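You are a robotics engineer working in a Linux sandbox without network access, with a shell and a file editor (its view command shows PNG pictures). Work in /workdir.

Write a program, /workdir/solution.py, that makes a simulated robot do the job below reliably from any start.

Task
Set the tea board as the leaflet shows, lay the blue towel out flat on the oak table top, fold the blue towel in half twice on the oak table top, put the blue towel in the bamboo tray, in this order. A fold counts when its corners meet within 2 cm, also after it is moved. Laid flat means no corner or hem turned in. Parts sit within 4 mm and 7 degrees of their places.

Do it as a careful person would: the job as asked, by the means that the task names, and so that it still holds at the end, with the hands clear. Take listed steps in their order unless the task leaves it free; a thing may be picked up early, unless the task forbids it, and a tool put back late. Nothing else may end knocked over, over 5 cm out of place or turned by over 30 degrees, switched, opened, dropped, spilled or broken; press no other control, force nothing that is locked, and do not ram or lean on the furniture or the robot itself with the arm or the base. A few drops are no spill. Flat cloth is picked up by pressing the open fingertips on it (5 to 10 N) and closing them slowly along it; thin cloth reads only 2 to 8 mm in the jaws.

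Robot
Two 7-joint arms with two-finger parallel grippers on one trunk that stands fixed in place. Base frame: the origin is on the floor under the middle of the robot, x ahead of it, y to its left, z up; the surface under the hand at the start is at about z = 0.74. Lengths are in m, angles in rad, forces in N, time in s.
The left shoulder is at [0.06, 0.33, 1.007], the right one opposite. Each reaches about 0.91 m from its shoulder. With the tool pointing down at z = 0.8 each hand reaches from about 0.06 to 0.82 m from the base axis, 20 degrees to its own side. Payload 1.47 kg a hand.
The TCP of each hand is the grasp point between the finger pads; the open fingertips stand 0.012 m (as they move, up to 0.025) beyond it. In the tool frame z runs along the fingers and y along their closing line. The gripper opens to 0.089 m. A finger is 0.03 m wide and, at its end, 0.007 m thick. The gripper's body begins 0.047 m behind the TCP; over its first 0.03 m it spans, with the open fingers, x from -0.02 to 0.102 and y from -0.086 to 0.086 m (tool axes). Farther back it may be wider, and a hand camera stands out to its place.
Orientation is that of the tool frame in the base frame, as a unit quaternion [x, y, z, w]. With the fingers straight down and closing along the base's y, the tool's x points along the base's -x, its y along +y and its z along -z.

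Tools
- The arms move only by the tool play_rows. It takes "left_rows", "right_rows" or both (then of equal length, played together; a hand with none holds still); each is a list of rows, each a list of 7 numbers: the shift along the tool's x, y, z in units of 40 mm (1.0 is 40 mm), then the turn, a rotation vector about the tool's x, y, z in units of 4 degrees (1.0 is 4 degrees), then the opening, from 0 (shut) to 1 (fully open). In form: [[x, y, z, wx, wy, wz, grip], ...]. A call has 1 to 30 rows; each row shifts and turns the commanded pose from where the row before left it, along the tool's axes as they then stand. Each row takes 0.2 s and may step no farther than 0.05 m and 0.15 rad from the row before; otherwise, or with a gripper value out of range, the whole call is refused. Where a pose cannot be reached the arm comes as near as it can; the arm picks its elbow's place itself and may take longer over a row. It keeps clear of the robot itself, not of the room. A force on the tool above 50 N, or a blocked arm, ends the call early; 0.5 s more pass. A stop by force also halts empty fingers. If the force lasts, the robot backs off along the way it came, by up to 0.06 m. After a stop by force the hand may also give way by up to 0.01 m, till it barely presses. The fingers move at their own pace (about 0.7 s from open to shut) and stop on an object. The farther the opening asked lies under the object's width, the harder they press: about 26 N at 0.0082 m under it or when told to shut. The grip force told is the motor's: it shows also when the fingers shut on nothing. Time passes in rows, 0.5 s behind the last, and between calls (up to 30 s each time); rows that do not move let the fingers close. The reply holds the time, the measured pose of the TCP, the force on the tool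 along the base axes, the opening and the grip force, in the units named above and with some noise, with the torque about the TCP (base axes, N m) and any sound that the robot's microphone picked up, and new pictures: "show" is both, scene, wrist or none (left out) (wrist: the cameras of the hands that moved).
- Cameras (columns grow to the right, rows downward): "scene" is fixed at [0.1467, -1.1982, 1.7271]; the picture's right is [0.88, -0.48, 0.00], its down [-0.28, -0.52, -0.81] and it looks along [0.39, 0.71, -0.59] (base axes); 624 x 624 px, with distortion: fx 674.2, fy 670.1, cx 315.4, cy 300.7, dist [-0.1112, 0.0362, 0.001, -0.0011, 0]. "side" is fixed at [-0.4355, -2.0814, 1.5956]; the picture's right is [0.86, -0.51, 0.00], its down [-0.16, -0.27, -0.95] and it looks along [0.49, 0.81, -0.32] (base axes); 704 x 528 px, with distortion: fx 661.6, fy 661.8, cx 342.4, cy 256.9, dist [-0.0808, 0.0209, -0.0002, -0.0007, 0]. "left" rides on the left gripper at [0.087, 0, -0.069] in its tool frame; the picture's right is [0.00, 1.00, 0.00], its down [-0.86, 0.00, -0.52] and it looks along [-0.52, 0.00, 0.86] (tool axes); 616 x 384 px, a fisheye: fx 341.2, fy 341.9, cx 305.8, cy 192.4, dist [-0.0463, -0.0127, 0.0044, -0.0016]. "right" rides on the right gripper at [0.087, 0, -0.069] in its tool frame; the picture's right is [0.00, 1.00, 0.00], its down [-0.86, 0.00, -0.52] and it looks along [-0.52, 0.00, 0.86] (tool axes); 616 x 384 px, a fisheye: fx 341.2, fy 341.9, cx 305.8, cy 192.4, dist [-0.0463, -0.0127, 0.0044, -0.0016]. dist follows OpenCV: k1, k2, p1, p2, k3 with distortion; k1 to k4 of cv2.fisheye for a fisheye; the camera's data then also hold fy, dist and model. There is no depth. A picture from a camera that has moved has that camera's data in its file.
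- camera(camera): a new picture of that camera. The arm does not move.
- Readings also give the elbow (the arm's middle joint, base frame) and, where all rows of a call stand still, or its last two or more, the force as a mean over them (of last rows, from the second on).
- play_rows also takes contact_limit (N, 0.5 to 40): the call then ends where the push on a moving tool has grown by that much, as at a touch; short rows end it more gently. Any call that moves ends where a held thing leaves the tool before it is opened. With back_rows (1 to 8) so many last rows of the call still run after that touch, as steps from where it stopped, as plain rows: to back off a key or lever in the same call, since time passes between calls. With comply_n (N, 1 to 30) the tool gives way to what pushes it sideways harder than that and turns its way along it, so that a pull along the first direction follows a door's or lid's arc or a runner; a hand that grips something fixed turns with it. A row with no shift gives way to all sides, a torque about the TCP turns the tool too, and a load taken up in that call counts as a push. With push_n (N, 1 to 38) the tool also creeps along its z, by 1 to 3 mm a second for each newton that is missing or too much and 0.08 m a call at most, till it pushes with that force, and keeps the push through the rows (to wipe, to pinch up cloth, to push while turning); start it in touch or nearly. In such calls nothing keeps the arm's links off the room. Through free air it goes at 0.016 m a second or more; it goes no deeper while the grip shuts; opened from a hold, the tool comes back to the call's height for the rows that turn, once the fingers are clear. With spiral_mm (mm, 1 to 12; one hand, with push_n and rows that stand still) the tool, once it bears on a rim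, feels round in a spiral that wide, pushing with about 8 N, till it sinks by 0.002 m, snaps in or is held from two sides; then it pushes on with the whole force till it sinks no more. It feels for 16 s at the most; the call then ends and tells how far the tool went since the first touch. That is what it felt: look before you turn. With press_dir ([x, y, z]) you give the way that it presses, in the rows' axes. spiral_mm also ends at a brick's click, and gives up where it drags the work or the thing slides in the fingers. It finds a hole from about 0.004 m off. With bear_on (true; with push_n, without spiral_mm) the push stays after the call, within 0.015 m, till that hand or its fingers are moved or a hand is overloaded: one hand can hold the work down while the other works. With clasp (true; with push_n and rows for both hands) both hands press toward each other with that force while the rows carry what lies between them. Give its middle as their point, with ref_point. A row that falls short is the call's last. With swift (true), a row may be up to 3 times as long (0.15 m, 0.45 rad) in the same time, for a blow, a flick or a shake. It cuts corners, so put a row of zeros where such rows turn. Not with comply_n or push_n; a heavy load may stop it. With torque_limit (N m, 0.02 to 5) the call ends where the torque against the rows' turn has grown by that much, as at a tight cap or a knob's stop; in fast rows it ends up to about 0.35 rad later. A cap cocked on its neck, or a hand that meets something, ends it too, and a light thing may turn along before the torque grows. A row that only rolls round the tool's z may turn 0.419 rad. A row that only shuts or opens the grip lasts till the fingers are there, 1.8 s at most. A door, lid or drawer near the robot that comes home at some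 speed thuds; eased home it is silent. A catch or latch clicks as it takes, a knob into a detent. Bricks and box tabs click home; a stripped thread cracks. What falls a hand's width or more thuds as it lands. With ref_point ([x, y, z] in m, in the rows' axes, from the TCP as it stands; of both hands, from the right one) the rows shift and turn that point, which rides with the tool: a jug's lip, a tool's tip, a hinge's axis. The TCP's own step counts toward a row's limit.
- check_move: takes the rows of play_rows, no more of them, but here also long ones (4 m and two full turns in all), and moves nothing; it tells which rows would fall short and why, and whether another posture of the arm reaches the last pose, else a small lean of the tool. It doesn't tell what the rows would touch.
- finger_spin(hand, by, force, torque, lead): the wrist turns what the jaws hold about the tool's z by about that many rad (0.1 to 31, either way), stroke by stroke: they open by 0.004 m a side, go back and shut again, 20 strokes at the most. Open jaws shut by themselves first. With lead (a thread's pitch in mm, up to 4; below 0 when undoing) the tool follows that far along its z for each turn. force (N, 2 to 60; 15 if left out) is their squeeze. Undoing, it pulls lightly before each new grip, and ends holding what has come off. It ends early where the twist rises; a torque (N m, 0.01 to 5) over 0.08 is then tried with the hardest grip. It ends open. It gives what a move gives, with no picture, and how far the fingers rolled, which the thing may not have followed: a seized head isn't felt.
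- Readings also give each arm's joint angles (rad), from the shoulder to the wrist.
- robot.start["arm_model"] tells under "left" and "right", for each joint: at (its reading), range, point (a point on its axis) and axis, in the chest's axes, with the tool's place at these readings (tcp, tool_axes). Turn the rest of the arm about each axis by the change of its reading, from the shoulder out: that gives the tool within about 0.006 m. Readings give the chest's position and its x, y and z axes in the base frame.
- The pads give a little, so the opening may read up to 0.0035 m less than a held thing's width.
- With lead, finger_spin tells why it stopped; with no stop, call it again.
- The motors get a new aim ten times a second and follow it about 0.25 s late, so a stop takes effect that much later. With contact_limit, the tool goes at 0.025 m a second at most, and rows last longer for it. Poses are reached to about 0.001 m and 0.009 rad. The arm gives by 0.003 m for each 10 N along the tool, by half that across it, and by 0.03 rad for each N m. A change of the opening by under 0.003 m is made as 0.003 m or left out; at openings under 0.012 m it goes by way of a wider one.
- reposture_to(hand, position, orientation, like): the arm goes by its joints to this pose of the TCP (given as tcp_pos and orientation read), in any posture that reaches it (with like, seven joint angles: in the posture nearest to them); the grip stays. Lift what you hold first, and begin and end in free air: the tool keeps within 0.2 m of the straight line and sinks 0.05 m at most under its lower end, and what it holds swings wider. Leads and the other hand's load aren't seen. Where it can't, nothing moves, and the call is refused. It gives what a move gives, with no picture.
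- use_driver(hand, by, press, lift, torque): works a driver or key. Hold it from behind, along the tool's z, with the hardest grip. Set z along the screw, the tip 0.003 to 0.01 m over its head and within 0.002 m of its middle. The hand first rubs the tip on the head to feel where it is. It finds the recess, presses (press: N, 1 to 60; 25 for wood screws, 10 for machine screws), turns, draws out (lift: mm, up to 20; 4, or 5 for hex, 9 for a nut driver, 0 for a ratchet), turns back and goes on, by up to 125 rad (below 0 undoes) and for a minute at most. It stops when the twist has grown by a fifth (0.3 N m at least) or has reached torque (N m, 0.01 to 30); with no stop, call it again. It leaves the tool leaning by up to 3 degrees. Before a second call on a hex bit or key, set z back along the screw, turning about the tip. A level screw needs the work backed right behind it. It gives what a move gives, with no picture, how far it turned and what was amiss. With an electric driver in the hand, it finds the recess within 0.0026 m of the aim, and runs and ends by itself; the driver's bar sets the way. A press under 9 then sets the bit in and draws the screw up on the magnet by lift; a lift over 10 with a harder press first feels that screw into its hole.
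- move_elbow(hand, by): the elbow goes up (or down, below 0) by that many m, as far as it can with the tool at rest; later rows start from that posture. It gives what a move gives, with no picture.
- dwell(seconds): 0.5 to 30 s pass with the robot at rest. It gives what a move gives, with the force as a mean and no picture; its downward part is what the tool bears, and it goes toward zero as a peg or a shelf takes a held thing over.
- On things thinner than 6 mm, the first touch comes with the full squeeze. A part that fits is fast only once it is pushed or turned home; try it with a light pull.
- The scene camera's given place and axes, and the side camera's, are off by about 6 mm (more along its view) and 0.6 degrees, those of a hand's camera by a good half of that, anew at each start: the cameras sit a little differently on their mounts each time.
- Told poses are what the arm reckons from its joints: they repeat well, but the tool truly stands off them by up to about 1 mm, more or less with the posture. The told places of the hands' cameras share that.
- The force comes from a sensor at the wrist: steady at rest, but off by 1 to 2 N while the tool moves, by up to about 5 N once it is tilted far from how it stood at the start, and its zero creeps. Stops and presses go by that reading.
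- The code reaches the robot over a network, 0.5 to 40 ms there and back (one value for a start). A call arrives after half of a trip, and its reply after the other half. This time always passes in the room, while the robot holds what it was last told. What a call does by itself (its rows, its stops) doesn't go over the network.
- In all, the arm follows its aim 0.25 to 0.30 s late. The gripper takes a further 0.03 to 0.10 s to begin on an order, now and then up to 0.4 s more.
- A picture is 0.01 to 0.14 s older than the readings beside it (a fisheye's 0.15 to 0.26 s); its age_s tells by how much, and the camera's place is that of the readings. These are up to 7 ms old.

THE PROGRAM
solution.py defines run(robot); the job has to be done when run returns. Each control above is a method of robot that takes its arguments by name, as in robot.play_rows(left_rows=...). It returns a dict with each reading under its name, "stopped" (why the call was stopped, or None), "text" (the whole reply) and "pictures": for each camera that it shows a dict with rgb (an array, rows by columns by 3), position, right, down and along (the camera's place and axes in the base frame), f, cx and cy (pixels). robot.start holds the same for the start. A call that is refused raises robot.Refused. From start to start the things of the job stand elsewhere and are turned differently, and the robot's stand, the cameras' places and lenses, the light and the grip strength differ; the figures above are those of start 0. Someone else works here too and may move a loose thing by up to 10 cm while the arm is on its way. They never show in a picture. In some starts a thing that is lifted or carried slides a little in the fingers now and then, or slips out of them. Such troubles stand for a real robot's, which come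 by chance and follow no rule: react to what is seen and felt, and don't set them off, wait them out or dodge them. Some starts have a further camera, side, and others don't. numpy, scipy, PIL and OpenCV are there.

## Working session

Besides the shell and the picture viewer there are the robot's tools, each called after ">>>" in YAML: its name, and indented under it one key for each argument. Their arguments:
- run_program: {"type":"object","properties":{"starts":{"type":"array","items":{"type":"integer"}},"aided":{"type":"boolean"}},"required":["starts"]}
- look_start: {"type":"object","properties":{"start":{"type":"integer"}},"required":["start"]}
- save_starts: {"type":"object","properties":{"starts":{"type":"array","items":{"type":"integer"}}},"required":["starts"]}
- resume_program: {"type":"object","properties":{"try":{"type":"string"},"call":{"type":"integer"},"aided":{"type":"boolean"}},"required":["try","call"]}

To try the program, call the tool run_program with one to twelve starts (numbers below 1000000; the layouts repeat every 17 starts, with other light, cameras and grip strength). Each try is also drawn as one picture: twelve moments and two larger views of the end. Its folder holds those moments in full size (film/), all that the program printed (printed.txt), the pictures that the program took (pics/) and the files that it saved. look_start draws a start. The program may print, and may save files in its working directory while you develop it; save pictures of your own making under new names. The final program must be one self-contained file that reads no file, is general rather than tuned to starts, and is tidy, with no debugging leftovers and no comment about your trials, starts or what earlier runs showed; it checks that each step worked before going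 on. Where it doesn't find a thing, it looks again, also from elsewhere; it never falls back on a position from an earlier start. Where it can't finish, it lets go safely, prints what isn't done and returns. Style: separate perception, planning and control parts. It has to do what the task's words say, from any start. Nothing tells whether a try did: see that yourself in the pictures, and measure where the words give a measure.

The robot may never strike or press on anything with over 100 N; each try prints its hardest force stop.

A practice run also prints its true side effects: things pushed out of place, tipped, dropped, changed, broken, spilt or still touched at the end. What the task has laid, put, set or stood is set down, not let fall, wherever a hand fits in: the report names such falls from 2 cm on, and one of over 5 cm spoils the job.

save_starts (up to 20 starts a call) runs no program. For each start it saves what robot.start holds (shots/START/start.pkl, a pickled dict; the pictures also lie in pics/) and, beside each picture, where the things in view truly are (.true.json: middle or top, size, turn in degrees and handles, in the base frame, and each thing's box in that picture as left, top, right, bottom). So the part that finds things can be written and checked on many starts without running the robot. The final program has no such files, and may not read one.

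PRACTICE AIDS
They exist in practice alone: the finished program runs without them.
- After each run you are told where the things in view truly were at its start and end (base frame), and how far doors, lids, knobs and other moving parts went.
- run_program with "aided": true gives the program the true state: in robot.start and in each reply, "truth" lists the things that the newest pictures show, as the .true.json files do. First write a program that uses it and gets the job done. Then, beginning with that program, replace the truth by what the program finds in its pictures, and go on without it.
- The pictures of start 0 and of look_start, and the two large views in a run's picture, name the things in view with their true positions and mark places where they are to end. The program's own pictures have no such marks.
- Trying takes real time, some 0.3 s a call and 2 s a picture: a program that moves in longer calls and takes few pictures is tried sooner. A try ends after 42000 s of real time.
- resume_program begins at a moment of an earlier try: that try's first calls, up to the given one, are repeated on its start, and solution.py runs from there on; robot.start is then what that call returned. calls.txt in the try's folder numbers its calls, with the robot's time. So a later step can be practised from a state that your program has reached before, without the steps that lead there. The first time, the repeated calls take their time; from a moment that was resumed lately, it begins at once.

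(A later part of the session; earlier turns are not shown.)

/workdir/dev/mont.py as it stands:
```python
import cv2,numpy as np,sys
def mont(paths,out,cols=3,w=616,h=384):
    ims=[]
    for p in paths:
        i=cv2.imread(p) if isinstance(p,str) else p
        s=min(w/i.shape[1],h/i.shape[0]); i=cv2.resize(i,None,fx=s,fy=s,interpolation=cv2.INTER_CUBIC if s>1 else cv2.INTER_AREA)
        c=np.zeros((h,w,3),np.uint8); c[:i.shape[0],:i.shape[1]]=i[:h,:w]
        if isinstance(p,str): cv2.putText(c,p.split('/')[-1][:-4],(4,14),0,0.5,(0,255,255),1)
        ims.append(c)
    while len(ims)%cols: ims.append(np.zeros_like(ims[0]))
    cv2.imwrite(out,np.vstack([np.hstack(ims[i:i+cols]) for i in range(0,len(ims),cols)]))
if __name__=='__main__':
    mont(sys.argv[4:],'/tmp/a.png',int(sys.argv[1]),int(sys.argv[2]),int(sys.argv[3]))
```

```bash
cd /workdir && cat dev/wrap.py dev/exp27.py parts/00_head.py parts/10_geometry.py parts/20_view.py
```

```text
import os, time, json, pickle, glob as _glob, traceback, builtins
T0 = time.time()
START = int(os.getcwd().split('start')[-1].split('_')[0]) if 'start' in os.getcwd() else -1
np.set_printoptions(suppress=True, precision=4, linewidth=200)
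def print(*a):
    with open('log.txt', 'a') as f: builtins.print(*a, file=f)
class Spy:
    def __init__(s, robot):
        s.r = robot; s.start = robot.start; s.Refused = robot.Refused; s.n = 0; s.last = robot.start; s.truth = robot.start.get('truth'); s.station = None; s.cloth = False
    def __getattr__(s, name):
        def call(**kw):
            s.n += 1
            try: r = getattr(s.r, name)(**kw)
            except s.Refused as e:
                print('REFUSED', s.n, name, e); raise
            if r.get('truth'): s.truth = r['truth']
            who = [f.name for f in traceback.extract_stack()[:-1] if f.name not in ('call', 'play', 'move', 'go', '<module>', 'run', '<listcomp>')][-3:]
            if name == 'camera' and kw['camera'] in ('scene', 'side'):
                pass
            elif name == 'camera':
                f = sorted(_glob.glob('pics/*.png'))[-1]
                h = kw['camera']
                json.dump({'opening': s.last.get(h + '_opening'), 'tcp': s.last.get(h + '_tcp_pos'), 'quat': s.last.get(h + '_orientation'), 'truth': r.get('truth'), 'who': who, 'call': s.n,
                           'mount': list(s.station.mounts[h]) if s.station and h in s.station.mounts else None, 'z': s.station.z if s.station else 0.74}, open(f[:-4] + '.meta', 'w'))
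                with open('trace.txt', 'a') as o: o.write('%d camera %s %s\n' % (s.n, f, '/'.join(who)))
            elif 'time' in r:
                s.last = r
                line = '%d t=%.1f real=%.0f %s %s' % (s.n, r['time'], time.time() - T0, '/'.join(who), (r['stopped'] or '')[:110])
                for h in ('left', 'right'):
                    if h + '_rows' in kw or kw.get('hand') == h:
                        line += ' | %s %s F%s op%.4f M%s ff%.0f q %s' % (h[0], r[h + '_tcp_pos'], r[h + '_force'], r[h + '_opening'], r[h + '_moment'], r[h + '_finger_force'], ' '.join('%.1f' % q for q in r[h + '_joint angles']))
                extra = [l for l in r['text'].split('\n') if not l.startswith(('left_', 'right_', 'chest', 'time', 'left joints', 'right joints', 'stopped'))]
                if extra and name != 'move_elbow': line += ' !! ' + ' '.join(extra)[:200]
                t = s.towel()
                if t and s.cloth: line += '\n        towel %s open %.2f top %.3f' % (t['own_corners'], t['lies_open'], t['top_z'])
                with open('trace.txt', 'a') as o: o.write(line + '\n')
            return r
        return call
    def towel(s):
        for t in s.truth or []:
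            if 'towel' in t['name']: return t
def tea_errors(truth):
    get = lambda n: [t for t in truth if t['name'] == n]
    if not get('tea board'): return 'no board'
    b = get('tea board')[0]; B = Board(at(b['centre'][:2], 0.74), math.radians(b['yaw'])); out = []
    for n in ('clay teapot', 'tea infuser', 'teapot lid'):
        for t in get(n): out.append('%s %.1f z%.3f t%s' % (n[-3:], 1000 * norm(np.array(t['centre'][:2]) - B.point(POT_SEAT)[:2]), t['foot_top_z'][0], t['tilt']) + (' yaw%d' % np.degrees(wrap(math.radians(t['yaw'] - b['yaw']))) if 'clay' in n else ''))
    for t in get('tea cup'): out.append('cup %.1f z%.3f t%s' % (1000 * min(norm(np.array(t['centre'][:2]) - B.point(s)[:2]) for s in CUP_SEATS), t['foot_top_z'][0], t['tilt']))
    return ' | '.join(out)
def save_state(towel, spy):
    st, tea = towel.station, towel.tea
    os.makedirs('state', exist_ok=True)
    pickle.dump({'mounts': st.mounts, 'top': st.table.top, 'seen': st.table.seen, 'oak': st.table.oak, 'other': st.table.other, 'fold': towel.fold, 'open_side': towel.open_side, 'yaw': dict(st.arms.yaw), 'grip': dict(st.arms.grip), 'board': (tea.board.middle, tea.board.yaw),
                 'placed': [(t.kind.name, t.foot, t.spout) for t in tea.placed], 'tray': towel.tray and (towel.tray.middle, towel.tray.yaw), 'place': towel.place,
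                 'last': {k: v for k, v in spy.last.items() if k not in ('pictures', 'truth')}}, open('state/%d.pkl' % spy.n, 'wb'))
def load_state(path, spy):
    d = pickle.load(open(path, 'rb')); spy.start = spy.last = {**d['last'], **{k: v for k, v in spy.start.items() if k != 'stopped'}}
    st = Station(spy); spy.station = st; tea = TeaSet(st)
    st.mounts = d['mounts']; st.table.top, st.table.seen = d['top'], d['seen']; st.arms.yaw, st.arms.grip = d['yaw'], d['grip']
    tea.board = Board(*d['board']); tea.placed = [Thing({k.name: k for k in (POT, INFUSER, LID, CUP)}[n], f, 1.0, s) for n, f, s in d['placed']]
    towel = Towel(st, tea); towel.tray = d['tray'] and Tray(*d['tray']); towel.place = d['place']
    st.table.oak, st.table.other = d.get('oak', d['top'] * 1.0), d.get('other', (d['seen'] & ~d['top']) * 1.0); towel.fold = d.get('fold', 0.0); towel.open_side = d.get('open_side', 0.0)
    return st, tea, towel
def towel_text(spy):
    t = spy.towel()
    if not t: return 'no truth'
    C = np.array(t['own_corners']); d = lambda i, j: 1000 * norm(C[i] - C[j])
    return 'open %.2f top %.3f  d01 %.0f d12 %.0f d23 %.0f d30 %.0f d02 %.0f d13 %.0f %s' % (t['lies_open'], t['top_z'], d(0, 1), d(1, 2), d(2, 3), d(3, 0), d(0, 2), d(1, 3), C.round(3).tolist())
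def snap(st, hand, tag):
    st.view(hand); print('   SNAP', tag, sorted(_glob.glob('pics/*.png'))[-1], st.arms.opening(hand), towel_text(st.robot))
def watch(towel, spy):
    look, take, H = towel.look, towel.take, towel.hands
    def looked(*a):
        look(*a); c = towel.cloth; save_state(towel, spy); F = c.frame
        print('LOOK call %d t %.0f real %.0f area %.2f whole %d open %d flat %d %s |' % (spy.n, spy.last['time'], time.time() - T0, c.area / SIDE ** 2, c.whole, c.is_open(), c.is_flat(),
              'sides %s gaps %s rag %.0f' % (np.round(F.sides * 1000).astype(int), np.round(F.gaps * 1000).astype(int), F.ragged * 1000) if F else ''), towel_text(spy))
    def taken(grasp):
        text = {h: (k.point.round(3).tolist(), round(math.degrees(k.way)), round(float(grasp.yaws[h]), 2)) for h, k in grasp.holds.items()}
        ok = take(grasp)
        print('  TAKE', ok, 'turn %.2f merit %.3f' % (grasp.turn, grasp.merit), text)
        return ok
    def logged(obj, name, text):
        f = getattr(obj, name)
        def g(*a, **kw):
            r = f(*a, **kw); print('   ', name, r, text(*a)); return r
        setattr(obj, name, g)
    towel.look, towel.take = looked, taken
    ops = lambda *a: '%s call %d' % ({h: towel.arms.opening(h) for h in H.hands}, spy.n)
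    logged(H, 'smooth', lambda g: '%s %s' % ({h: (k.point.round(3).tolist(), round(math.degrees(k.way))) for h, k in g.holds.items()}, towel_text(spy)))
    logged(H, 'hang', lambda lay, *a: 'lay %s way %d merit %.3f lean %.2f %s' % (lay.middle.round(3), math.degrees(lay.way), lay.merit, getattr(lay, 'first_lean', 0), towel_text(spy)))
    logged(H, 'lay_down', lambda *a: towel_text(spy))
    logged(H, 'draw', lambda *a: towel_text(spy))
    logged(H, 'smooth_hem', lambda g: '%s %s' % ({h: (k.point.round(3).tolist(), round(math.degrees(k.way))) for h, k in g.holds.items()}, towel_text(spy)))
    for name in ('pinch', 'scoop'): logged(H, name, ops)
    logged(towel, 'still_there', lambda *a: '')
    logged(towel, 'come_to_scoop', lambda h, f: str(f))
    logged(H, 'turn_over', lambda *a: towel_text(spy))
def worst(spy, pairs=False):
    t = spy.towel()
    if not t: return -1
    C = np.array(t['own_corners']); D = 1000 * np.linalg.norm(C[:, None] - C, axis=-1)
    return round(min(max(D[0, 1], D[2, 3]), max(D[1, 2], D[0, 3])) if pairs else D.max(), 1)
def close_up(towel, point, tag, distance=0.14, tilt=-0.35, out=None):
    """dev: the right (or left) camera looks at a point from the side that out names"""
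    st = towel.station; best = None
    for hand in SHOULDER:
        for turn in (0, 0.4, -0.4, 0.8, -0.8):
            for k in (-1, 0, 1):
                yaw = wrap(out + math.pi + turn) + 2 * math.pi * k
                pose = looking_at(at(point, towel.z + 0.005), distance, yaw, tilt)
                if allowed_yaw(hand, pose.p, yaw) == yaw and 0.3 < arm_stretch(hand, pose) < 0.62 and hand_room(pose, MAX_OPENING, towel.around.clutter) > 0.008:
                    cost = abs(turn) + 0.3 * (hand == 'left') + 0.02 * abs(yaw - st.arms.pose(hand).yaw)
                    if best is None or cost < best[0]: best = (cost, hand, pose)
    if best is None: return print('   no close-up', tag)
    _, hand, pose = best
    st.travel({hand: pose, OTHER[hand]: st.home(OTHER[hand], 0.22)}, {hand: MAX_OPENING}, rest=2, ceiling=0.15); snap(st, hand, tag)
BUDGET = 3500
def run(robot):
    spy = Spy(robot); st = Station(spy); spy.station = st
    tea = TeaSet(st); mock = 'mock' in os.getcwd()
    try:
        if mock: MOCK_TEA(tea)
        else: tea.run()
        print('RESULT', tea_errors(spy.truth), 'real', time.time() - T0)
        spy.cloth = True
        towel = Towel(st, tea); watch(towel, spy); H = towel.hands; S = {'n': 0}
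        look, lay_anew = towel.look, towel.lay_anew
        def limited(*a):
            if time.time() - T0 > BUDGET + 900 * (towel.stage in ('1', '2', '3')): raise Unfinished('time')
            return look(*a)
        towel.look = limited
        def anew(*a):
            S['n'] += 1; print('LAY', S['n'], 'v'); return lay_anew(*a)
        towel.lay_anew = anew
        H.seen = lambda tag: print('    ' + tag, {h: towel.arms.opening(h) for h in H.hands}, towel_text(spy))
        def after(name, tag):
            f = getattr(H, name)
            def g(*a, **kw):
                r = f(*a, **kw)
                if towel.stage in ('1', '2', '3'): [snap(st, h, towel.stage + tag) for h in H.hands]
                return r
            setattr(H, name, g)
        towel.stage = ''
        for name in ('pinch', 'hang', 'lay_down', 'scoop', 'turn_over', 'draw'): after(name, name)
        def step(name, stage, tag, size):
            f = getattr(towel, name)
            def g():
                if stage == '1':
                    print('SPREAD call', spy.n, towel_text(spy))
                    m = towel.cloth.middle
                    st.look_from('right', looking_at(at(m, st.z), 0.42, angle_of(m - SHOULDER['right'][:2]) - math.pi, -0.1), ceiling=0.15); print('   SNAP 0oblique', sorted(_glob.glob('pics/*.png'))[-1])
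                towel.stage = stage; ok = f(); towel.stage = ''
                print(tag, ok, worst(spy, stage == '1'), 'call', spy.n, 'misfit %.1f' % (1000 * towel.cloth.misfit(size, SIDE / 2)), towel_text(spy))
                t = spy.towel()
                if stage != '1' and t and towel.cloth.area < 0.4 * SIDE ** 2:
                    C = np.median(np.array(t['own_corners'])[:, :2], 0); out = angle_of(C - towel.cloth.middle)
                    close_up(towel, C, stage + 'corner', 0.13, -0.45, out)
                    close_up(towel, C, stage + 'cornertop', 0.16, 0.5, out)
                    st.travel({'left': st.home('left', 0.22)})
                    st.look_from('right', looking_at(at(towel.cloth.middle, st.z), 0.26, angle_of(towel.cloth.middle - SHOULDER['right'][:2]) - math.pi, 0.7)); print('   SNAP', stage + 'near', sorted(_glob.glob('pics/*.png'))[-1])
                return ok or (stage == '2' and 0 < worst(spy) < 30)
            setattr(towel, name, g)
        step('fold_once', '1', 'FOLD1', SIDE); step('fold_again', '2', 'FOLD2', SIDE / 2); step('stow', '3', 'STOWED', SIDE / 2)
        while True:
            towel.run(); print('DONE real', time.time() - T0)
            if mock or time.time() - T0 > BUDGET - 900: break
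            towel.loosen()
    except Exception as e:
        print(traceback.format_exc() if not isinstance(e, Unfinished) else ''); print('FAILED', repr(e))
    print('real', time.time() - T0)
"""Set the tea board, then spread the towel, fold it twice and put it in the tray.

The file has four parts: geometry, perception (pictures -> places), planning
(places -> poses) and control (poses -> motion), followed by the job itself.
Lengths are in metres, angles in radians, places in the robot's base frame.
"""
import itertools
import math
from dataclasses import dataclass, field, replace
from functools import partial

import cv2
import numpy as np
from scipy import ndimage, optimize
from scipy.spatial.transform import Rotation


# ---------------------------------------------------------------- geometry

TOOL_DOWN = np.diag([-1.0, 1.0, -1.0])
CAMERA_IN_TOOL = np.array([0.087, 0.0, -0.069])
CAMERA_TILT = 0.543                 # between the hand camera's axis and the fingers
CAMERA_AXES = np.array([[0.0, 1.0, 0.0], [-math.cos(CAMERA_TILT), 0.0, -math.sin(CAMERA_TILT)],
                        [-math.sin(CAMERA_TILT), 0.0, math.cos(CAMERA_TILT)]])      # right, down, along
MAX_OPENING = 0.089
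SHOULDER = {"left": np.array([0.06, 0.33, 1.007]), "right": np.array([0.06, -0.33, 1.007])}
OTHER = {"left": "right", "right": "left"}
UP = np.array([0.0, 0.0, 1.0])


def norm(v):
    return float(np.linalg.norm(v))


def unit(v):
    return np.asarray(v, float) / max(norm(v), 1e-9)


def heading(angle):
    return np.array([math.cos(angle), math.sin(angle)])


def angle_of(v):
    return math.atan2(v[1], v[0])


def left_of(v):
    return np.array([-v[1], v[0]])


def wrap(angle, period=2 * math.pi):
    return (angle + period / 2) % period - period / 2


def turned(points, angle):
    c, s = math.cos(angle), math.sin(angle)
    return np.asarray(points, float) @ np.array([[c, s], [-s, c]])


def at(xy, z):
    """Points of the plane, lifted to the height z."""
    xy = np.asarray(xy, float)[..., :2]
    return np.concatenate([xy, np.broadcast_to(z, xy.shape[:-1])[..., None]], -1)


@dataclass
class Pose:
    """A tool pose. With no lean the fingers point down; yaw is not wrapped.

    At yaw 0 the jaws close along y and the camera is on the robot's side.
    lean is the way that the fingers swing out, its length the angle.
    """
    p: np.ndarray
    yaw: float
    lean: np.ndarray = field(default_factory=lambda: np.zeros(2))

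    @property
    def axes(self):
        swing = Rotation.from_rotvec([self.lean[1], -self.lean[0], 0.0])
        return (swing * Rotation.from_euler("z", self.yaw)).as_matrix() @ TOOL_DOWN

    @staticmethod
    def from_axes(p, axes, yaw_near):
        lean = unit(axes[:2, 2]) * math.acos(np.clip(-axes[2, 2], -1, 1))
        twist = Pose(p, 0.0, lean).axes.T @ axes
        yaw = -math.atan2(twist[1, 0], twist[0, 0])
        return Pose(np.array(p, float), yaw_near + wrap(yaw - yaw_near), lean)

    def toward(self, other, t):
        return Pose(self.p + t * (other.p - self.p), self.yaw + t * (other.yaw - self.yaw),
                    self.lean + t * (other.lean - self.lean))

    def at_height(self, z):
        return replace(self, p=at(self.p, z))

    def shifted(self, by):
        return replace(self, p=self.p + by)


def finger_reach(opening):
    """How far the fingertips stand beyond the TCP; they swing out as they close."""
    return float(np.interp(opening, [0.0, 0.03, 0.05, 0.07, MAX_OPENING], [0.025, 0.0248, 0.0228, 0.0185, 0.012]))


# ---------------------------------------------------------------- perception: pictures

class View:
    """One picture of a hand camera, with its lens model and colours relative to the oak."""

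    def __init__(self, picture, pose, opening, mount):
        self.told_axes, self.told_place = CAMERA_AXES @ pose.axes.T, pose.p + pose.axes @ CAMERA_IN_TOOL
        self.focal = np.array([picture["f"], picture.get("fy", picture["f"])])
        self.middle = np.array([picture["cx"], picture["cy"]])
        self.lens = np.array(picture["dist"], float)
        self.remount(mount)
        self.rgb = np.asarray(picture["rgb"], np.float32)
        self.clear = self._clear_of_fingers(opening)
        logs = np.log(cv2.GaussianBlur(self.rgb, (0, 0), 0.6) + 6)
        tones = np.dstack([logs[..., 1], logs[..., 0] - logs[..., 1], logs[..., 1] - logs[..., 2]])
        self.tones = (tones - self._oak_tone(tones)).astype(np.float32)

    def remount(self, mount):
        """Corrects the told place by a shift and a turn along the camera's own axes."""
        self.place = self.told_place + mount[:3] @ self.told_axes
        self.axes = Rotation.from_rotvec(mount[3:]).as_matrix() @ self.told_axes

    def project(self, points):
        return self._through_lens((np.asarray(points, float) - self.place) @ self.axes.T)

    def sample(self, points, image=None):
        """The tones (lightness, red over green, green over blue) at points, and which are in view."""
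        pixels = self.project(points).astype(np.float32)
        shape = pixels.shape[:-1]
        grid = pixels.reshape(-1, shape[-1] if shape else 1, 2)
        image = self.tones if image is None else image
        values = cv2.remap(image, grid, None, cv2.INTER_LINEAR, borderMode=cv2.BORDER_REPLICATE)
        seen = cv2.remap(self.clear, grid, None, cv2.INTER_NEAREST)
        return values.reshape(shape + image.shape[2:]), seen.reshape(shape) > 0

    def slide_to(self, points, z):
        """Moves points along their lines of sight to the height z."""
        rays = np.asarray(points, float) - self.place
        return self.place + rays * ((z - self.place[2]) / rays[..., 2])[..., None]

    def _through_lens(self, q):
        r = np.maximum(np.hypot(q[..., 0], q[..., 1]), 1e-9)
        angle = np.minimum(np.arctan2(r, q[..., 2]), 1.4)
        bent = angle * np.polyval([*self.lens[3::-1], 1.0], angle * angle)
        return q[..., :2] * (bent / r)[..., None] * self.focal + self.middle

    def _clear_of_fingers(self, opening):
        height, width = self.rgb.shape[:2]
        clear = np.zeros((height, width), np.uint8)
        clear[2:-2, 2:-2] = 1
        rows, columns = np.mgrid[:height, :width]
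        clear[np.hypot(columns - self.middle[0], rows - self.middle[1]) > 335] = 0
        tip = finger_reach(opening)
        for side in (-1, 1):
            for thick, low, high in ((0.009, tip + 0.002, tip - 0.03), (0.013, tip - 0.012, tip - 0.04),
                                     (0.03, tip - 0.032, tip - 0.07)):
                corners = np.array(list(itertools.product(
                    (-0.017, 0.018), side * (opening / 2 + np.array([-0.002, thick])), (low, high))))
                pixels = self._through_lens((corners - CAMERA_IN_TOOL) @ CAMERA_AXES.T)
                cv2.fillConvexPoly(clear, cv2.convexHull(np.round(pixels).astype(np.int32)), 0)
        return clear

    def _oak_tone(self, tones):
        """The commonest strongly yellow-brown tone of the picture."""
        usable = tones[self.clear > 0][::7]
        warm = usable[(usable[:, 1] + usable[:, 2] > 0.3) & (usable[:, 2] > 0.5 * usable[:, 1])
                      & (usable[:, 1] > 0)]
        warm = warm if len(warm) > 100 else usable
        warm = warm[warm[:, 0] >= np.percentile(warm[:, 0], 30)]
        return np.median(warm[warm[:, 2] >= np.percentile(warm[:, 2], 30)], axis=0)
```

```bash
cd /workdir; cat dev/corners.py dev/lib.py
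```

```text
"""corners.py TAG RUN.. : crops round the true open corner"""
import sys; sys.path.insert(0, '/workdir/dev')
from lib import *
import os
tags = sys.argv[1].split(','); ims = []; R = float(os.environ.get('R', .05)); S = int(os.environ.get('S', 370))
for run in sys.argv[2:]:
  for r in sorted(glob.glob('/workdir/runs/%s_start*' % run), key=lambda r: int(r.split('start')[1])):
    for l in open(r + '/log.txt'):
        w = l.split()
        if l.startswith('   SNAP') and w[1] in tags:
            v = load(r + '/' + w[2]); t = [t for t in v.meta['truth'] if 'towel' in t['name']]
            if not t: continue
            C = np.array(t[0]['own_corners']); D = 1000 * np.linalg.norm(C[:, None] - C, axis=-1).max()
            if D > 60: continue
            im = crop(v, np.median(C, 0), R, [], S, '%s %s %.0f' % (r.split('start')[1], w[1], D))
            im = (255 * (im / 255.) ** 0.7).astype(np.uint8)
            px = v.project(np.median(C, 0)); rr = R / norm(v.place - np.median(C, 0)) * 345; k = S / 2 / rr
            for i, p in enumerate(v.project(C)): cv2.circle(im, (int((p[0] - px[0] + rr) * k), int((p[1] - px[1] + rr) * k)), 3, [(0, 0, 255), (0, 255, 0), (0, 255, 255), (255, 0, 255)][i], 1)
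            ims.append(im)
mont(ims, '/tmp/a.png', int(os.environ.get('COLS', 5)), S, S)
import glob, json, pickle, sys
for f in sorted(glob.glob('/workdir/parts/*.py')): exec(compile(open(f).read(), f, 'exec'))
def pic_of(path):
    d = json.load(open(path + '.json')); d['rgb'] = cv2.imread(path + '.png')[..., ::-1].copy(); return d
def truth_of(s):
    out = {}
    for f in glob.glob(f'/workdir/shots/{s}/pics/*.true.json'):
        for t in json.load(open(f))['things']:
            l = out.setdefault(t['name'], [])
            if not any(o.get('centre') == t.get('centre') for o in l): l.append(t)
    return out
sys.path.insert(0, '/workdir/dev')
from mont import mont
NAMES = {'clay teapot': POT, 'tea infuser': INFUSER, 'teapot lid': LID, 'tea cup': CUP}
def load(path, mount=None):
    if path.endswith('.png'): path = path[:-4]
    m = json.load(open(path + '.meta'))
    pic = pic_of(path)
    if m.get('tcp'): pose = Pose.from_axes(m['tcp'], Rotation.from_quat(m['quat']).as_matrix(), 0)
    else:
        R = Rotation.from_matrix(np.array([pic[k] for k in ('right', 'down', 'along')]).T @ CAMERA_AXES).as_matrix()
        pose = Pose.from_axes(np.array(pic['position']) - R @ CAMERA_IN_TOOL, R, 0)
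    v = View(pic, pose, m['opening'], np.array(m['mount'] if mount is None else mount)); v.meta = m; v.path = path
    return v
def metas(run):
    for f in sorted(glob.glob(f'/workdir/runs/{run}/pics/*.meta')):
        yield f[:-5], json.load(open(f))
def crop(v, point, radius, marks=(), size=300, text=''):
    px = v.project(point); r = radius / norm(v.place - point) * 345; k = size / 2 / r
    x0, y0 = px[0] - r, px[1] - r
    im = cv2.warpAffine(v.rgb[..., ::-1].astype(np.uint8), np.array([[k, 0, -x0 * k], [0, k, -y0 * k]]), (size, size), flags=cv2.INTER_CUBIC)
    for pts, c in marks:
        for p in v.project(np.atleast_2d(pts)): cv2.circle(im, (int((p[0] - x0) * k + .5), int((p[1] - y0) * k + .5)), 1, c, -1)
    cv2.putText(im, text, (3, 13), 0, 0.42, (0, 255, 255), 1)
    return im
def true_things(m, name):
    return [t for t in m['truth'] if t['name'] == name]
def true_foot(t): return np.array(t['centre'][:2] + [t['foot_top_z'][0]])
def world_of(run, call):
    d = pickle.load(open(f'/workdir/runs/{run}/state/{call}.pkl', 'rb'))
    tm = TableMap(); tm.top, tm.seen, tm.oak, tm.other = d['top'], d['seen'], d['oak'], d['other']
    board = Board(*d['board']); K = {k.name: k for k in (POT, INFUSER, LID, CUP)}
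    things = [Thing(K[n], f, 1.0, s) for n, f, s in d['placed']]; tray = Tray(*d['tray'])
    clutter = np.vstack([body_points(t) for t in things] + [board_points(board), tm.backdrop(.74)])
    f = [f for f, m in metas(run) if m['call'] == call][0]
    return Surroundings(tm, board, tray, clutter, .74, []), tray, board, Cloth(load(f), .74, d['place']), d
```

```bash
cd /workdir && cat dev/folds.py | head -40; for s in 1615 1633 1669 1688 1781 1799; do echo == $s; grep -E "FOLD2|STOWED|3pinch|3draw" runs/038_start$s/log.txt | cut -c1-260; done
```

```text
"""numbers of the folds: folds.py RUN"""
import sys, glob, re, numpy as np
for r in sorted(glob.glob('/workdir/runs/%s_start*' % sys.argv[1]), key=lambda r: int(r.split('start')[1])):
    if sys.argv[2:] and r.split('start')[1] not in sys.argv[2:]: continue
    on = False
    for l in open(r + '/log.txt'):
        C = np.array(eval(l[l.rindex('[['):])) * 1000 - [0, 0, 740] if ']]' in l and 'd01' in l else None
        c = lambda: ' '.join('(%d %d %d)' % tuple(np.round(p)) for p in C) + ' T%d' % round(float(l.split('top ')[1].split()[0]) * 1000 - 740) if C is not None else ''
        if l.startswith('SPREAD'): on = True; print('==', r.split('start')[1], 'flat z', C[:, 2].round().astype(int)); ops = ''
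        if not on: continue
        if l.startswith(('    pinch', '    scoop')): ops += ' ' + l.split()[1][0] + '/'.join('%.1f' % (1000 * float(b)) for b in re.findall(r"': ([\d.]+)", l))
        if l.startswith('    come_to'): ops += ' ' + l.split()[1][0] + ' way%d far%d over%d lean%.2f' % tuple(k * float(re.search(n + r'=(?:np.float64\()?([-\d.]+)', l).group(1)) for n, k in (('way', 57.3), ('far', 1000), ('over', 1000), ('last_lean', 1)))
        if l.startswith(('    hang', '    lay_down', '    draw', '    turn_over')) and l.split()[1] == 'False': ops += ' !' + l.split()[0]
        if l.startswith('LOOK'): sides = re.search(r'sides.*rag \d+', l)
        if l.startswith(('FOLD', 'STOW')):
            w = l.split(); print('  ', w[0], w[1][0], w[2], 'c' + w[4], 'mis', w[6], sides and sides.group(0).replace('sides ', '').replace('gaps ', ''), c(), ops); ops = ''
        if l.startswith('LAY'): on = False
== 1615
FOLD2 True 14.5 call 262 misfit 7.6 open 0.26 top 0.770  d01 12 d12 6 d23 14 d30 3 d02 12 d13 13 [[0.41, -0.104, 0.753], [0.405, -0.1, 0.743], [0.405, -0.106, 0.742], [0.412, -0.102, 0.754]]
   SNAP 3pinch pics/317_left.png 0.0053 open 0.21 top 0.774  d01 10 d12 5 d23 12 d30 5 d02 10 d13 12 [[0.403, -0.098, 0.75], [0.398, -0.093, 0.743], [0.399, -0.097, 0.741], [0.407, -0.095, 0.75]]
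   SNAP 3draw pics/320_left.png 0.0035 open 0.23 top 0.785  d01 7 d12 9 d23 19 d30 7 d02 13 d13 12 [[0.399, 0.207, 0.754], [0.397, 0.205, 0.748], [0.398, 0.196, 0.747], [0.402, 0.213, 0.755]]
STOWED True 18.1 call 282 misfit 6.4 open 0.25 top 0.773  d01 6 d12 8 d23 18 d30 7 d02 12 d13 12 [[0.4, 0.208, 0.754], [0.398, 0.205, 0.749], [0.4, 0.198, 0.747], [0.403, 0.214, 0.755]]
== 1633
FOLD2 True 22.3 call 217 misfit 4.9 open 0.26 top 0.761  d01 18 d12 7 d23 22 d30 13 d02 19 d13 20 [[0.383, -0.059, 0.756], [0.379, -0.049, 0.741], [0.373, -0.053, 0.741], [0.392, -0.063, 0.747]]
   SNAP 3pinch pics/270_left.png 0.012 open 0.21 top 0.769  d01 17 d12 7 d23 21 d30 11 d02 18 d13 19 [[0.382, -0.053, 0.754], [0.378, -0.043, 0.741], [0.372, -0.046, 0.741], [0.389, -0.057, 0.747]]
   SNAP 3draw pics/272_left.png 0.012 open 0.23 top 0.775  d01 20 d12 7 d23 12 d30 12 d02 18 d13 12 [[0.355, 0.255, 0.758], [0.363, 0.241, 0.746], [0.356, 0.242, 0.746], [0.36, 0.244, 0.757]]
STOWED False 20.0 call 237 misfit 12.1 open 0.25 top 0.768  d01 20 d12 6 d23 11 d30 12 d02 18 d13 11 [[0.355, 0.253, 0.759], [0.363, 0.24, 0.746], [0.357, 0.241, 0.746], [0.36, 0.243, 0.756]]
== 1669
FOLD2 True 29.1 call 203 misfit 4.7 open 0.27 top 0.763  d01 25 d12 2 d23 21 d30 29 d02 24 d13 20 [[0.3, 0.11, 0.762], [0.3, 0.096, 0.741], [0.299, 0.096, 0.743], [0.32, 0.099, 0.744]]
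   SNAP 3pinch pics/255_left.png 0.0123 open 0.21 top 0.772  d01 24 d12 3 d23 22 d30 29 d02 22 d13 20 [[0.294, 0.116, 0.761], [0.293, 0.103, 0.741], [0.291, 0.103, 0.743], [0.313, 0.103, 0.744]]
   SNAP 3draw pics/258_left.png 0.0123 open 0.24 top 0.778  d01 32 d12 1 d23 16 d30 22 d02 31 d13 16 [[0.254, 0.407, 0.765], [0.259, 0.382, 0.746], [0.258, 0.382, 0.747], [0.267, 0.394, 0.753]]
STOWED True 32.6 call 224 misfit 3.6 open 0.27 top 0.766  d01 33 d12 2 d23 16 d30 22 d02 31 d13 17 [[0.254, 0.407, 0.765], [0.259, 0.381, 0.746], [0.258, 0.382, 0.747], [0.267, 0.394, 0.753]]
== 1688
FOLD2 True 9.5 call 250 misfit 2.0 open 0.25 top 0.760  d01 7 d12 8 d23 9 d30 2 d02 9 d13 5 [[0.302, 0.042, 0.749], [0.3, 0.045, 0.743], [0.294, 0.047, 0.748], [0.302, 0.042, 0.747]]
   SNAP 3pinch pics/306_left.png 0.008 open 0.21 top 0.770  d01 7 d12 7 d23 10 d30 2 d02 9 d13 7 [[0.3, 0.048, 0.75], [0.299, 0.05, 0.743], [0.293, 0.052, 0.747], [0.301, 0.047, 0.749]]
   SNAP 3draw pics/309_left.png 0.008 open 0.21 top 0.781  d01 9 d12 7 d23 5 d30 2 d02 6 d13 7 [[0.258, 0.352, 0.757], [0.262, 0.355, 0.749], [0.257, 0.357, 0.753], [0.259, 0.353, 0.755]]
STOWED True 8.6 call 272 misfit 7.1 open 0.25 top 0.769  d01 9 d12 7 d23 5 d30 2 d02 6 d13 6 [[0.258, 0.352, 0.756], [0.262, 0.355, 0.749], [0.257, 0.357, 0.753], [0.259, 0.353, 0.754]]
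== 1781
FOLD2 False 152.4 call 213 misfit inf open 0.31 top 0.772  d01 146 d12 9 d23 18 d30 152 d02 148 d13 14 [[0.385, 0.093, 0.742], [0.427, -0.047, 0.742], [0.419, -0.051, 0.741], [0.43, -0.052, 0.755]]
FOLD2 True 34.3 call 321 misfit 5.1 open 0.27 top 0.776  d01 34 d12 23 d23 9 d30 9 d02 14 d13 31 [[0.419, -0.051, 0.749], [0.452, -0.042, 0.751], [0.43, -0.044, 0.743], [0.424, -0.05, 0.741]]
   SNAP 3pinch pics/383_left.png 0.0106 open 0.23 top 0.776  d01 34 d12 24 d23 9 d30 10 d02 15 d13 32 [[0.42, -0.053, 0.75], [0.453, -0.043, 0.751], [0.431, -0.046, 0.743], [0.424, -0.052, 0.741]]
   SNAP 3draw pics/385_left.png 0.0106 open 0.24 top 0.778  d01 32 d12 26 d23 8 d30 11 d02 13 d13 32 [[0.407, 0.239, 0.756], [0.436, 0.253, 0.759], [0.418, 0.237, 0.749], [0.411, 0.237, 0.746]]
STOWED True 33.2 call 342 misfit 3.6 open 0.26 top 0.779  d01 33 d12 25 d23 8 d30 11 d02 14 d13 32 [[0.406, 0.238, 0.756], [0.436, 0.252, 0.759], [0.418, 0.237, 0.749], [0.411, 0.236, 0.746]]
== 1799
FOLD2 True 19.1 call 209 misfit 5.9 open 0.26 top 0.768  d01 15 d12 15 d23 9 d30 19 d02 18 d13 9 [[0.335, -0.013, 0.741], [0.332, -0.002, 0.751], [0.34, -0.012, 0.758], [0.333, -0.007, 0.759]]
   SNAP 3pinch pics/269_left.png 0.0032 open 0.20 top 0.780  d01 14 d12 12 d23 8 d30 17 d02 15 d13 7 [[0.333, -0.008, 0.741], [0.331, 0.002, 0.751], [0.336, -0.008, 0.756], [0.331, -0.002, 0.757]]
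   SNAP 3draw pics/271_left.png 0.0035 open 0.23 top 0.792  d01 30 d12 9 d23 7 d30 31 d02 24 d13 5 [[0.305, 0.284, 0.746], [0.302, 0.312, 0.756], [0.304, 0.304, 0.76], [0.302, 0.311, 0.761]]
STOWED True 29.3 call 236 misfit 8.3 open 0.26 top 0.773  d01 28 d12 8 d23 6 d30 29 d02 24 d13 5 [[0.305, 0.283, 0.746], [0.302, 0.309, 0.756], [0.304, 0.302, 0.76], [0.302, 0.308, 0.761]]
```

```bash
cd /workdir && cat parts/40_plan.py | sed -n 1,110p; python3 dev/corners.py 2corner,3corner 038
```

```text
# ---------------------------------------------------------------- planning: room for the hand

EASY_STRETCH, FULL_STRETCH = 0.6, 0.635


def body_points(thing):
    """Points on a part's outside."""
    kind, rim = thing.kind, spokes(20)
    if kind is POT:
        line = np.vstack([SPOUT_LINE + [0.004, 0.003], (HANDLE_LINE + [0.004, 0.003]) * [-1, 1]])
        levels = ((0.035, 0.012), (0.043, 0.025), (0.041, 0.042), (0.032, 0.064), (0.015, 0.064))
        extra = [at(line[:, :1] * heading(thing.spout), line[:, 1])]
    elif kind is LID:
        levels, extra = ((0.029, 0.009), (0.018, 0.015), (0.007, 0.032)), []
    else:
        levels = [(kind.radius, kind.height * share) for share in (0.4, 0.7, 1.0)] + [(0.012, kind.height)]
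        extra = []
    return thing.foot + np.vstack([at(rim * radius, z) for radius, z in levels] + extra)


def board_points(board):
    local = plane_grid(-BOARD_SIZE / 2, BOARD_SIZE / 2 + 0.001, 0.01295).reshape(-1, 2)
    rings = [board.point(seat + spokes(20) * outer, RING_TOP) for seat, _, outer in RINGS]
    return np.vstack([board.point(local)] + rings)


def hand_boxes(opening):
    """The hand as boxes (low and high corner) in the tool's frame, for its side toward +y."""
    tip, half = finger_reach(opening), opening / 2
    return np.array([[[-0.015, half, tip - 0.014], [0.015, half + 0.007, tip]],
                     [[-0.015, half, tip - 0.036], [0.015, half + 0.011, tip - 0.014]],
                     [[-0.018, half, -0.047], [0.018, half + 0.03, tip - 0.036]],
                     [[-0.02, 0.0, -0.08], [0.04, max(0.06, half + 0.042), -0.047]],
                     [[0.04, 0.0, -0.12], [0.112, 0.027, -0.047]],
                     [[-0.07, 0.0, -0.26], [0.06, 0.06, -0.08]]])


def hand_room(pose, opening, clutter):
    """The least distance between the hand and any of the points."""
    local = (clutter[np.linalg.norm(clutter[:, :2] - pose.p[:2], axis=1) < 0.22] - pose.p) @ pose.axes
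    local[:, 1] = abs(local[:, 1])
    boxes = hand_boxes(opening)
    outside = np.maximum(boxes[:, 0] - local[:, None], local[:, None] - boxes[:, 1])
    gaps = np.linalg.norm(np.maximum(outside, 0), axis=-1) + np.minimum(outside.max(-1), 0)
    return float(gaps.min(initial=0.1))


def yaw_range(hand, place):
    """The yaws that the last joint allows with some to spare, over a place."""
    bearing = angle_of(place[:2] - SHOULDER[hand][:2])
    return (bearing - 6.0, bearing - 0.2) if hand == "right" else (bearing + 0.2, bearing + 6.0)


def allowed_yaw(hand, place, wish):
    return float(np.clip(wish, *yaw_range(hand, place)))


def wrist_allows(hand, pose):
    """Leaning uses up some of the last joint's range."""
    low, high = yaw_range(hand, pose.p)
    return low <= pose.yaw - norm(pose.lean) and pose.yaw + norm(pose.lean) <= high


def easy_posture(hand, pose, swing=0.0):
    """Rough joint angles for a pose, with the elbow up or swung outward, and no joint near its end."""
    bearing, stretch = angle_of(pose.p[:2] - SHOULDER[hand][:2]), arm_stretch(hand, pose)
    mirror = 1 if hand == "right" else -1
    return [mirror * bearing + 0.7 * swing, 3.6 * stretch - 1.5, -swing, 3.6 - 3.7 * stretch, -swing, 1.2,
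            float(np.clip(mirror * (bearing - pose.yaw) - math.pi + 0.6 * swing, -2.9, 2.9))]


def arm_stretch(hand, pose):
    """How far the wrist is from the shoulder; the arm is straight at about 0.65."""
    along = pose.axes[:, 2]
    flange = pose.p - 0.247 * along - SHOULDER[hand]
    return norm(flange - 0.076 * unit(flange - (flange @ along) * along))


def within_reach(hand, pose):
    """The pose, drawn in toward the shoulder if the arm would be too straight there."""
    for _ in range(3):
        pose = pose.shifted(at(unit(SHOULDER[hand][:2] - pose.p[:2]), 0.0) * max(0.0, arm_stretch(hand, pose) - FULL_STRETCH))
    return pose


def looking_at(target, distance, yaw, tilt=CAMERA_TILT):
    """The pose from which the camera has the target in its middle; with the full tilt, from above."""
    pose = Pose(np.zeros(3), yaw, -heading(yaw) * tilt)
    return replace(pose, p=target - pose.axes @ (distance * CAMERA_AXES[2] + CAMERA_IN_TOOL))


# ---------------------------------------------------------------- planning: moving a part

def approach_opening(kind):
    return min(MAX_OPENING, kind.grip_width + (0.02 if kind is LID else 0.012))


def holding(kind, foot, yaw):
    return Pose(foot + UP * (kind.grip_height + finger_reach(kind.grip_width)), yaw)


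def plan_grip(hand, thing, seat, spout, clutter, yaw_now):
    """The yaws at which to take a part and to set it on its seat."""
    kind, opening = thing.kind, approach_opening(thing.kind)

    def options(foot, yaws):
        low, high = yaw_range(hand, foot)
        return [(yaw, min(0.012, hand_room(holding(kind, foot, yaw), opening, clutter)))
                for yaw in yaws if low <= yaw <= high]
```

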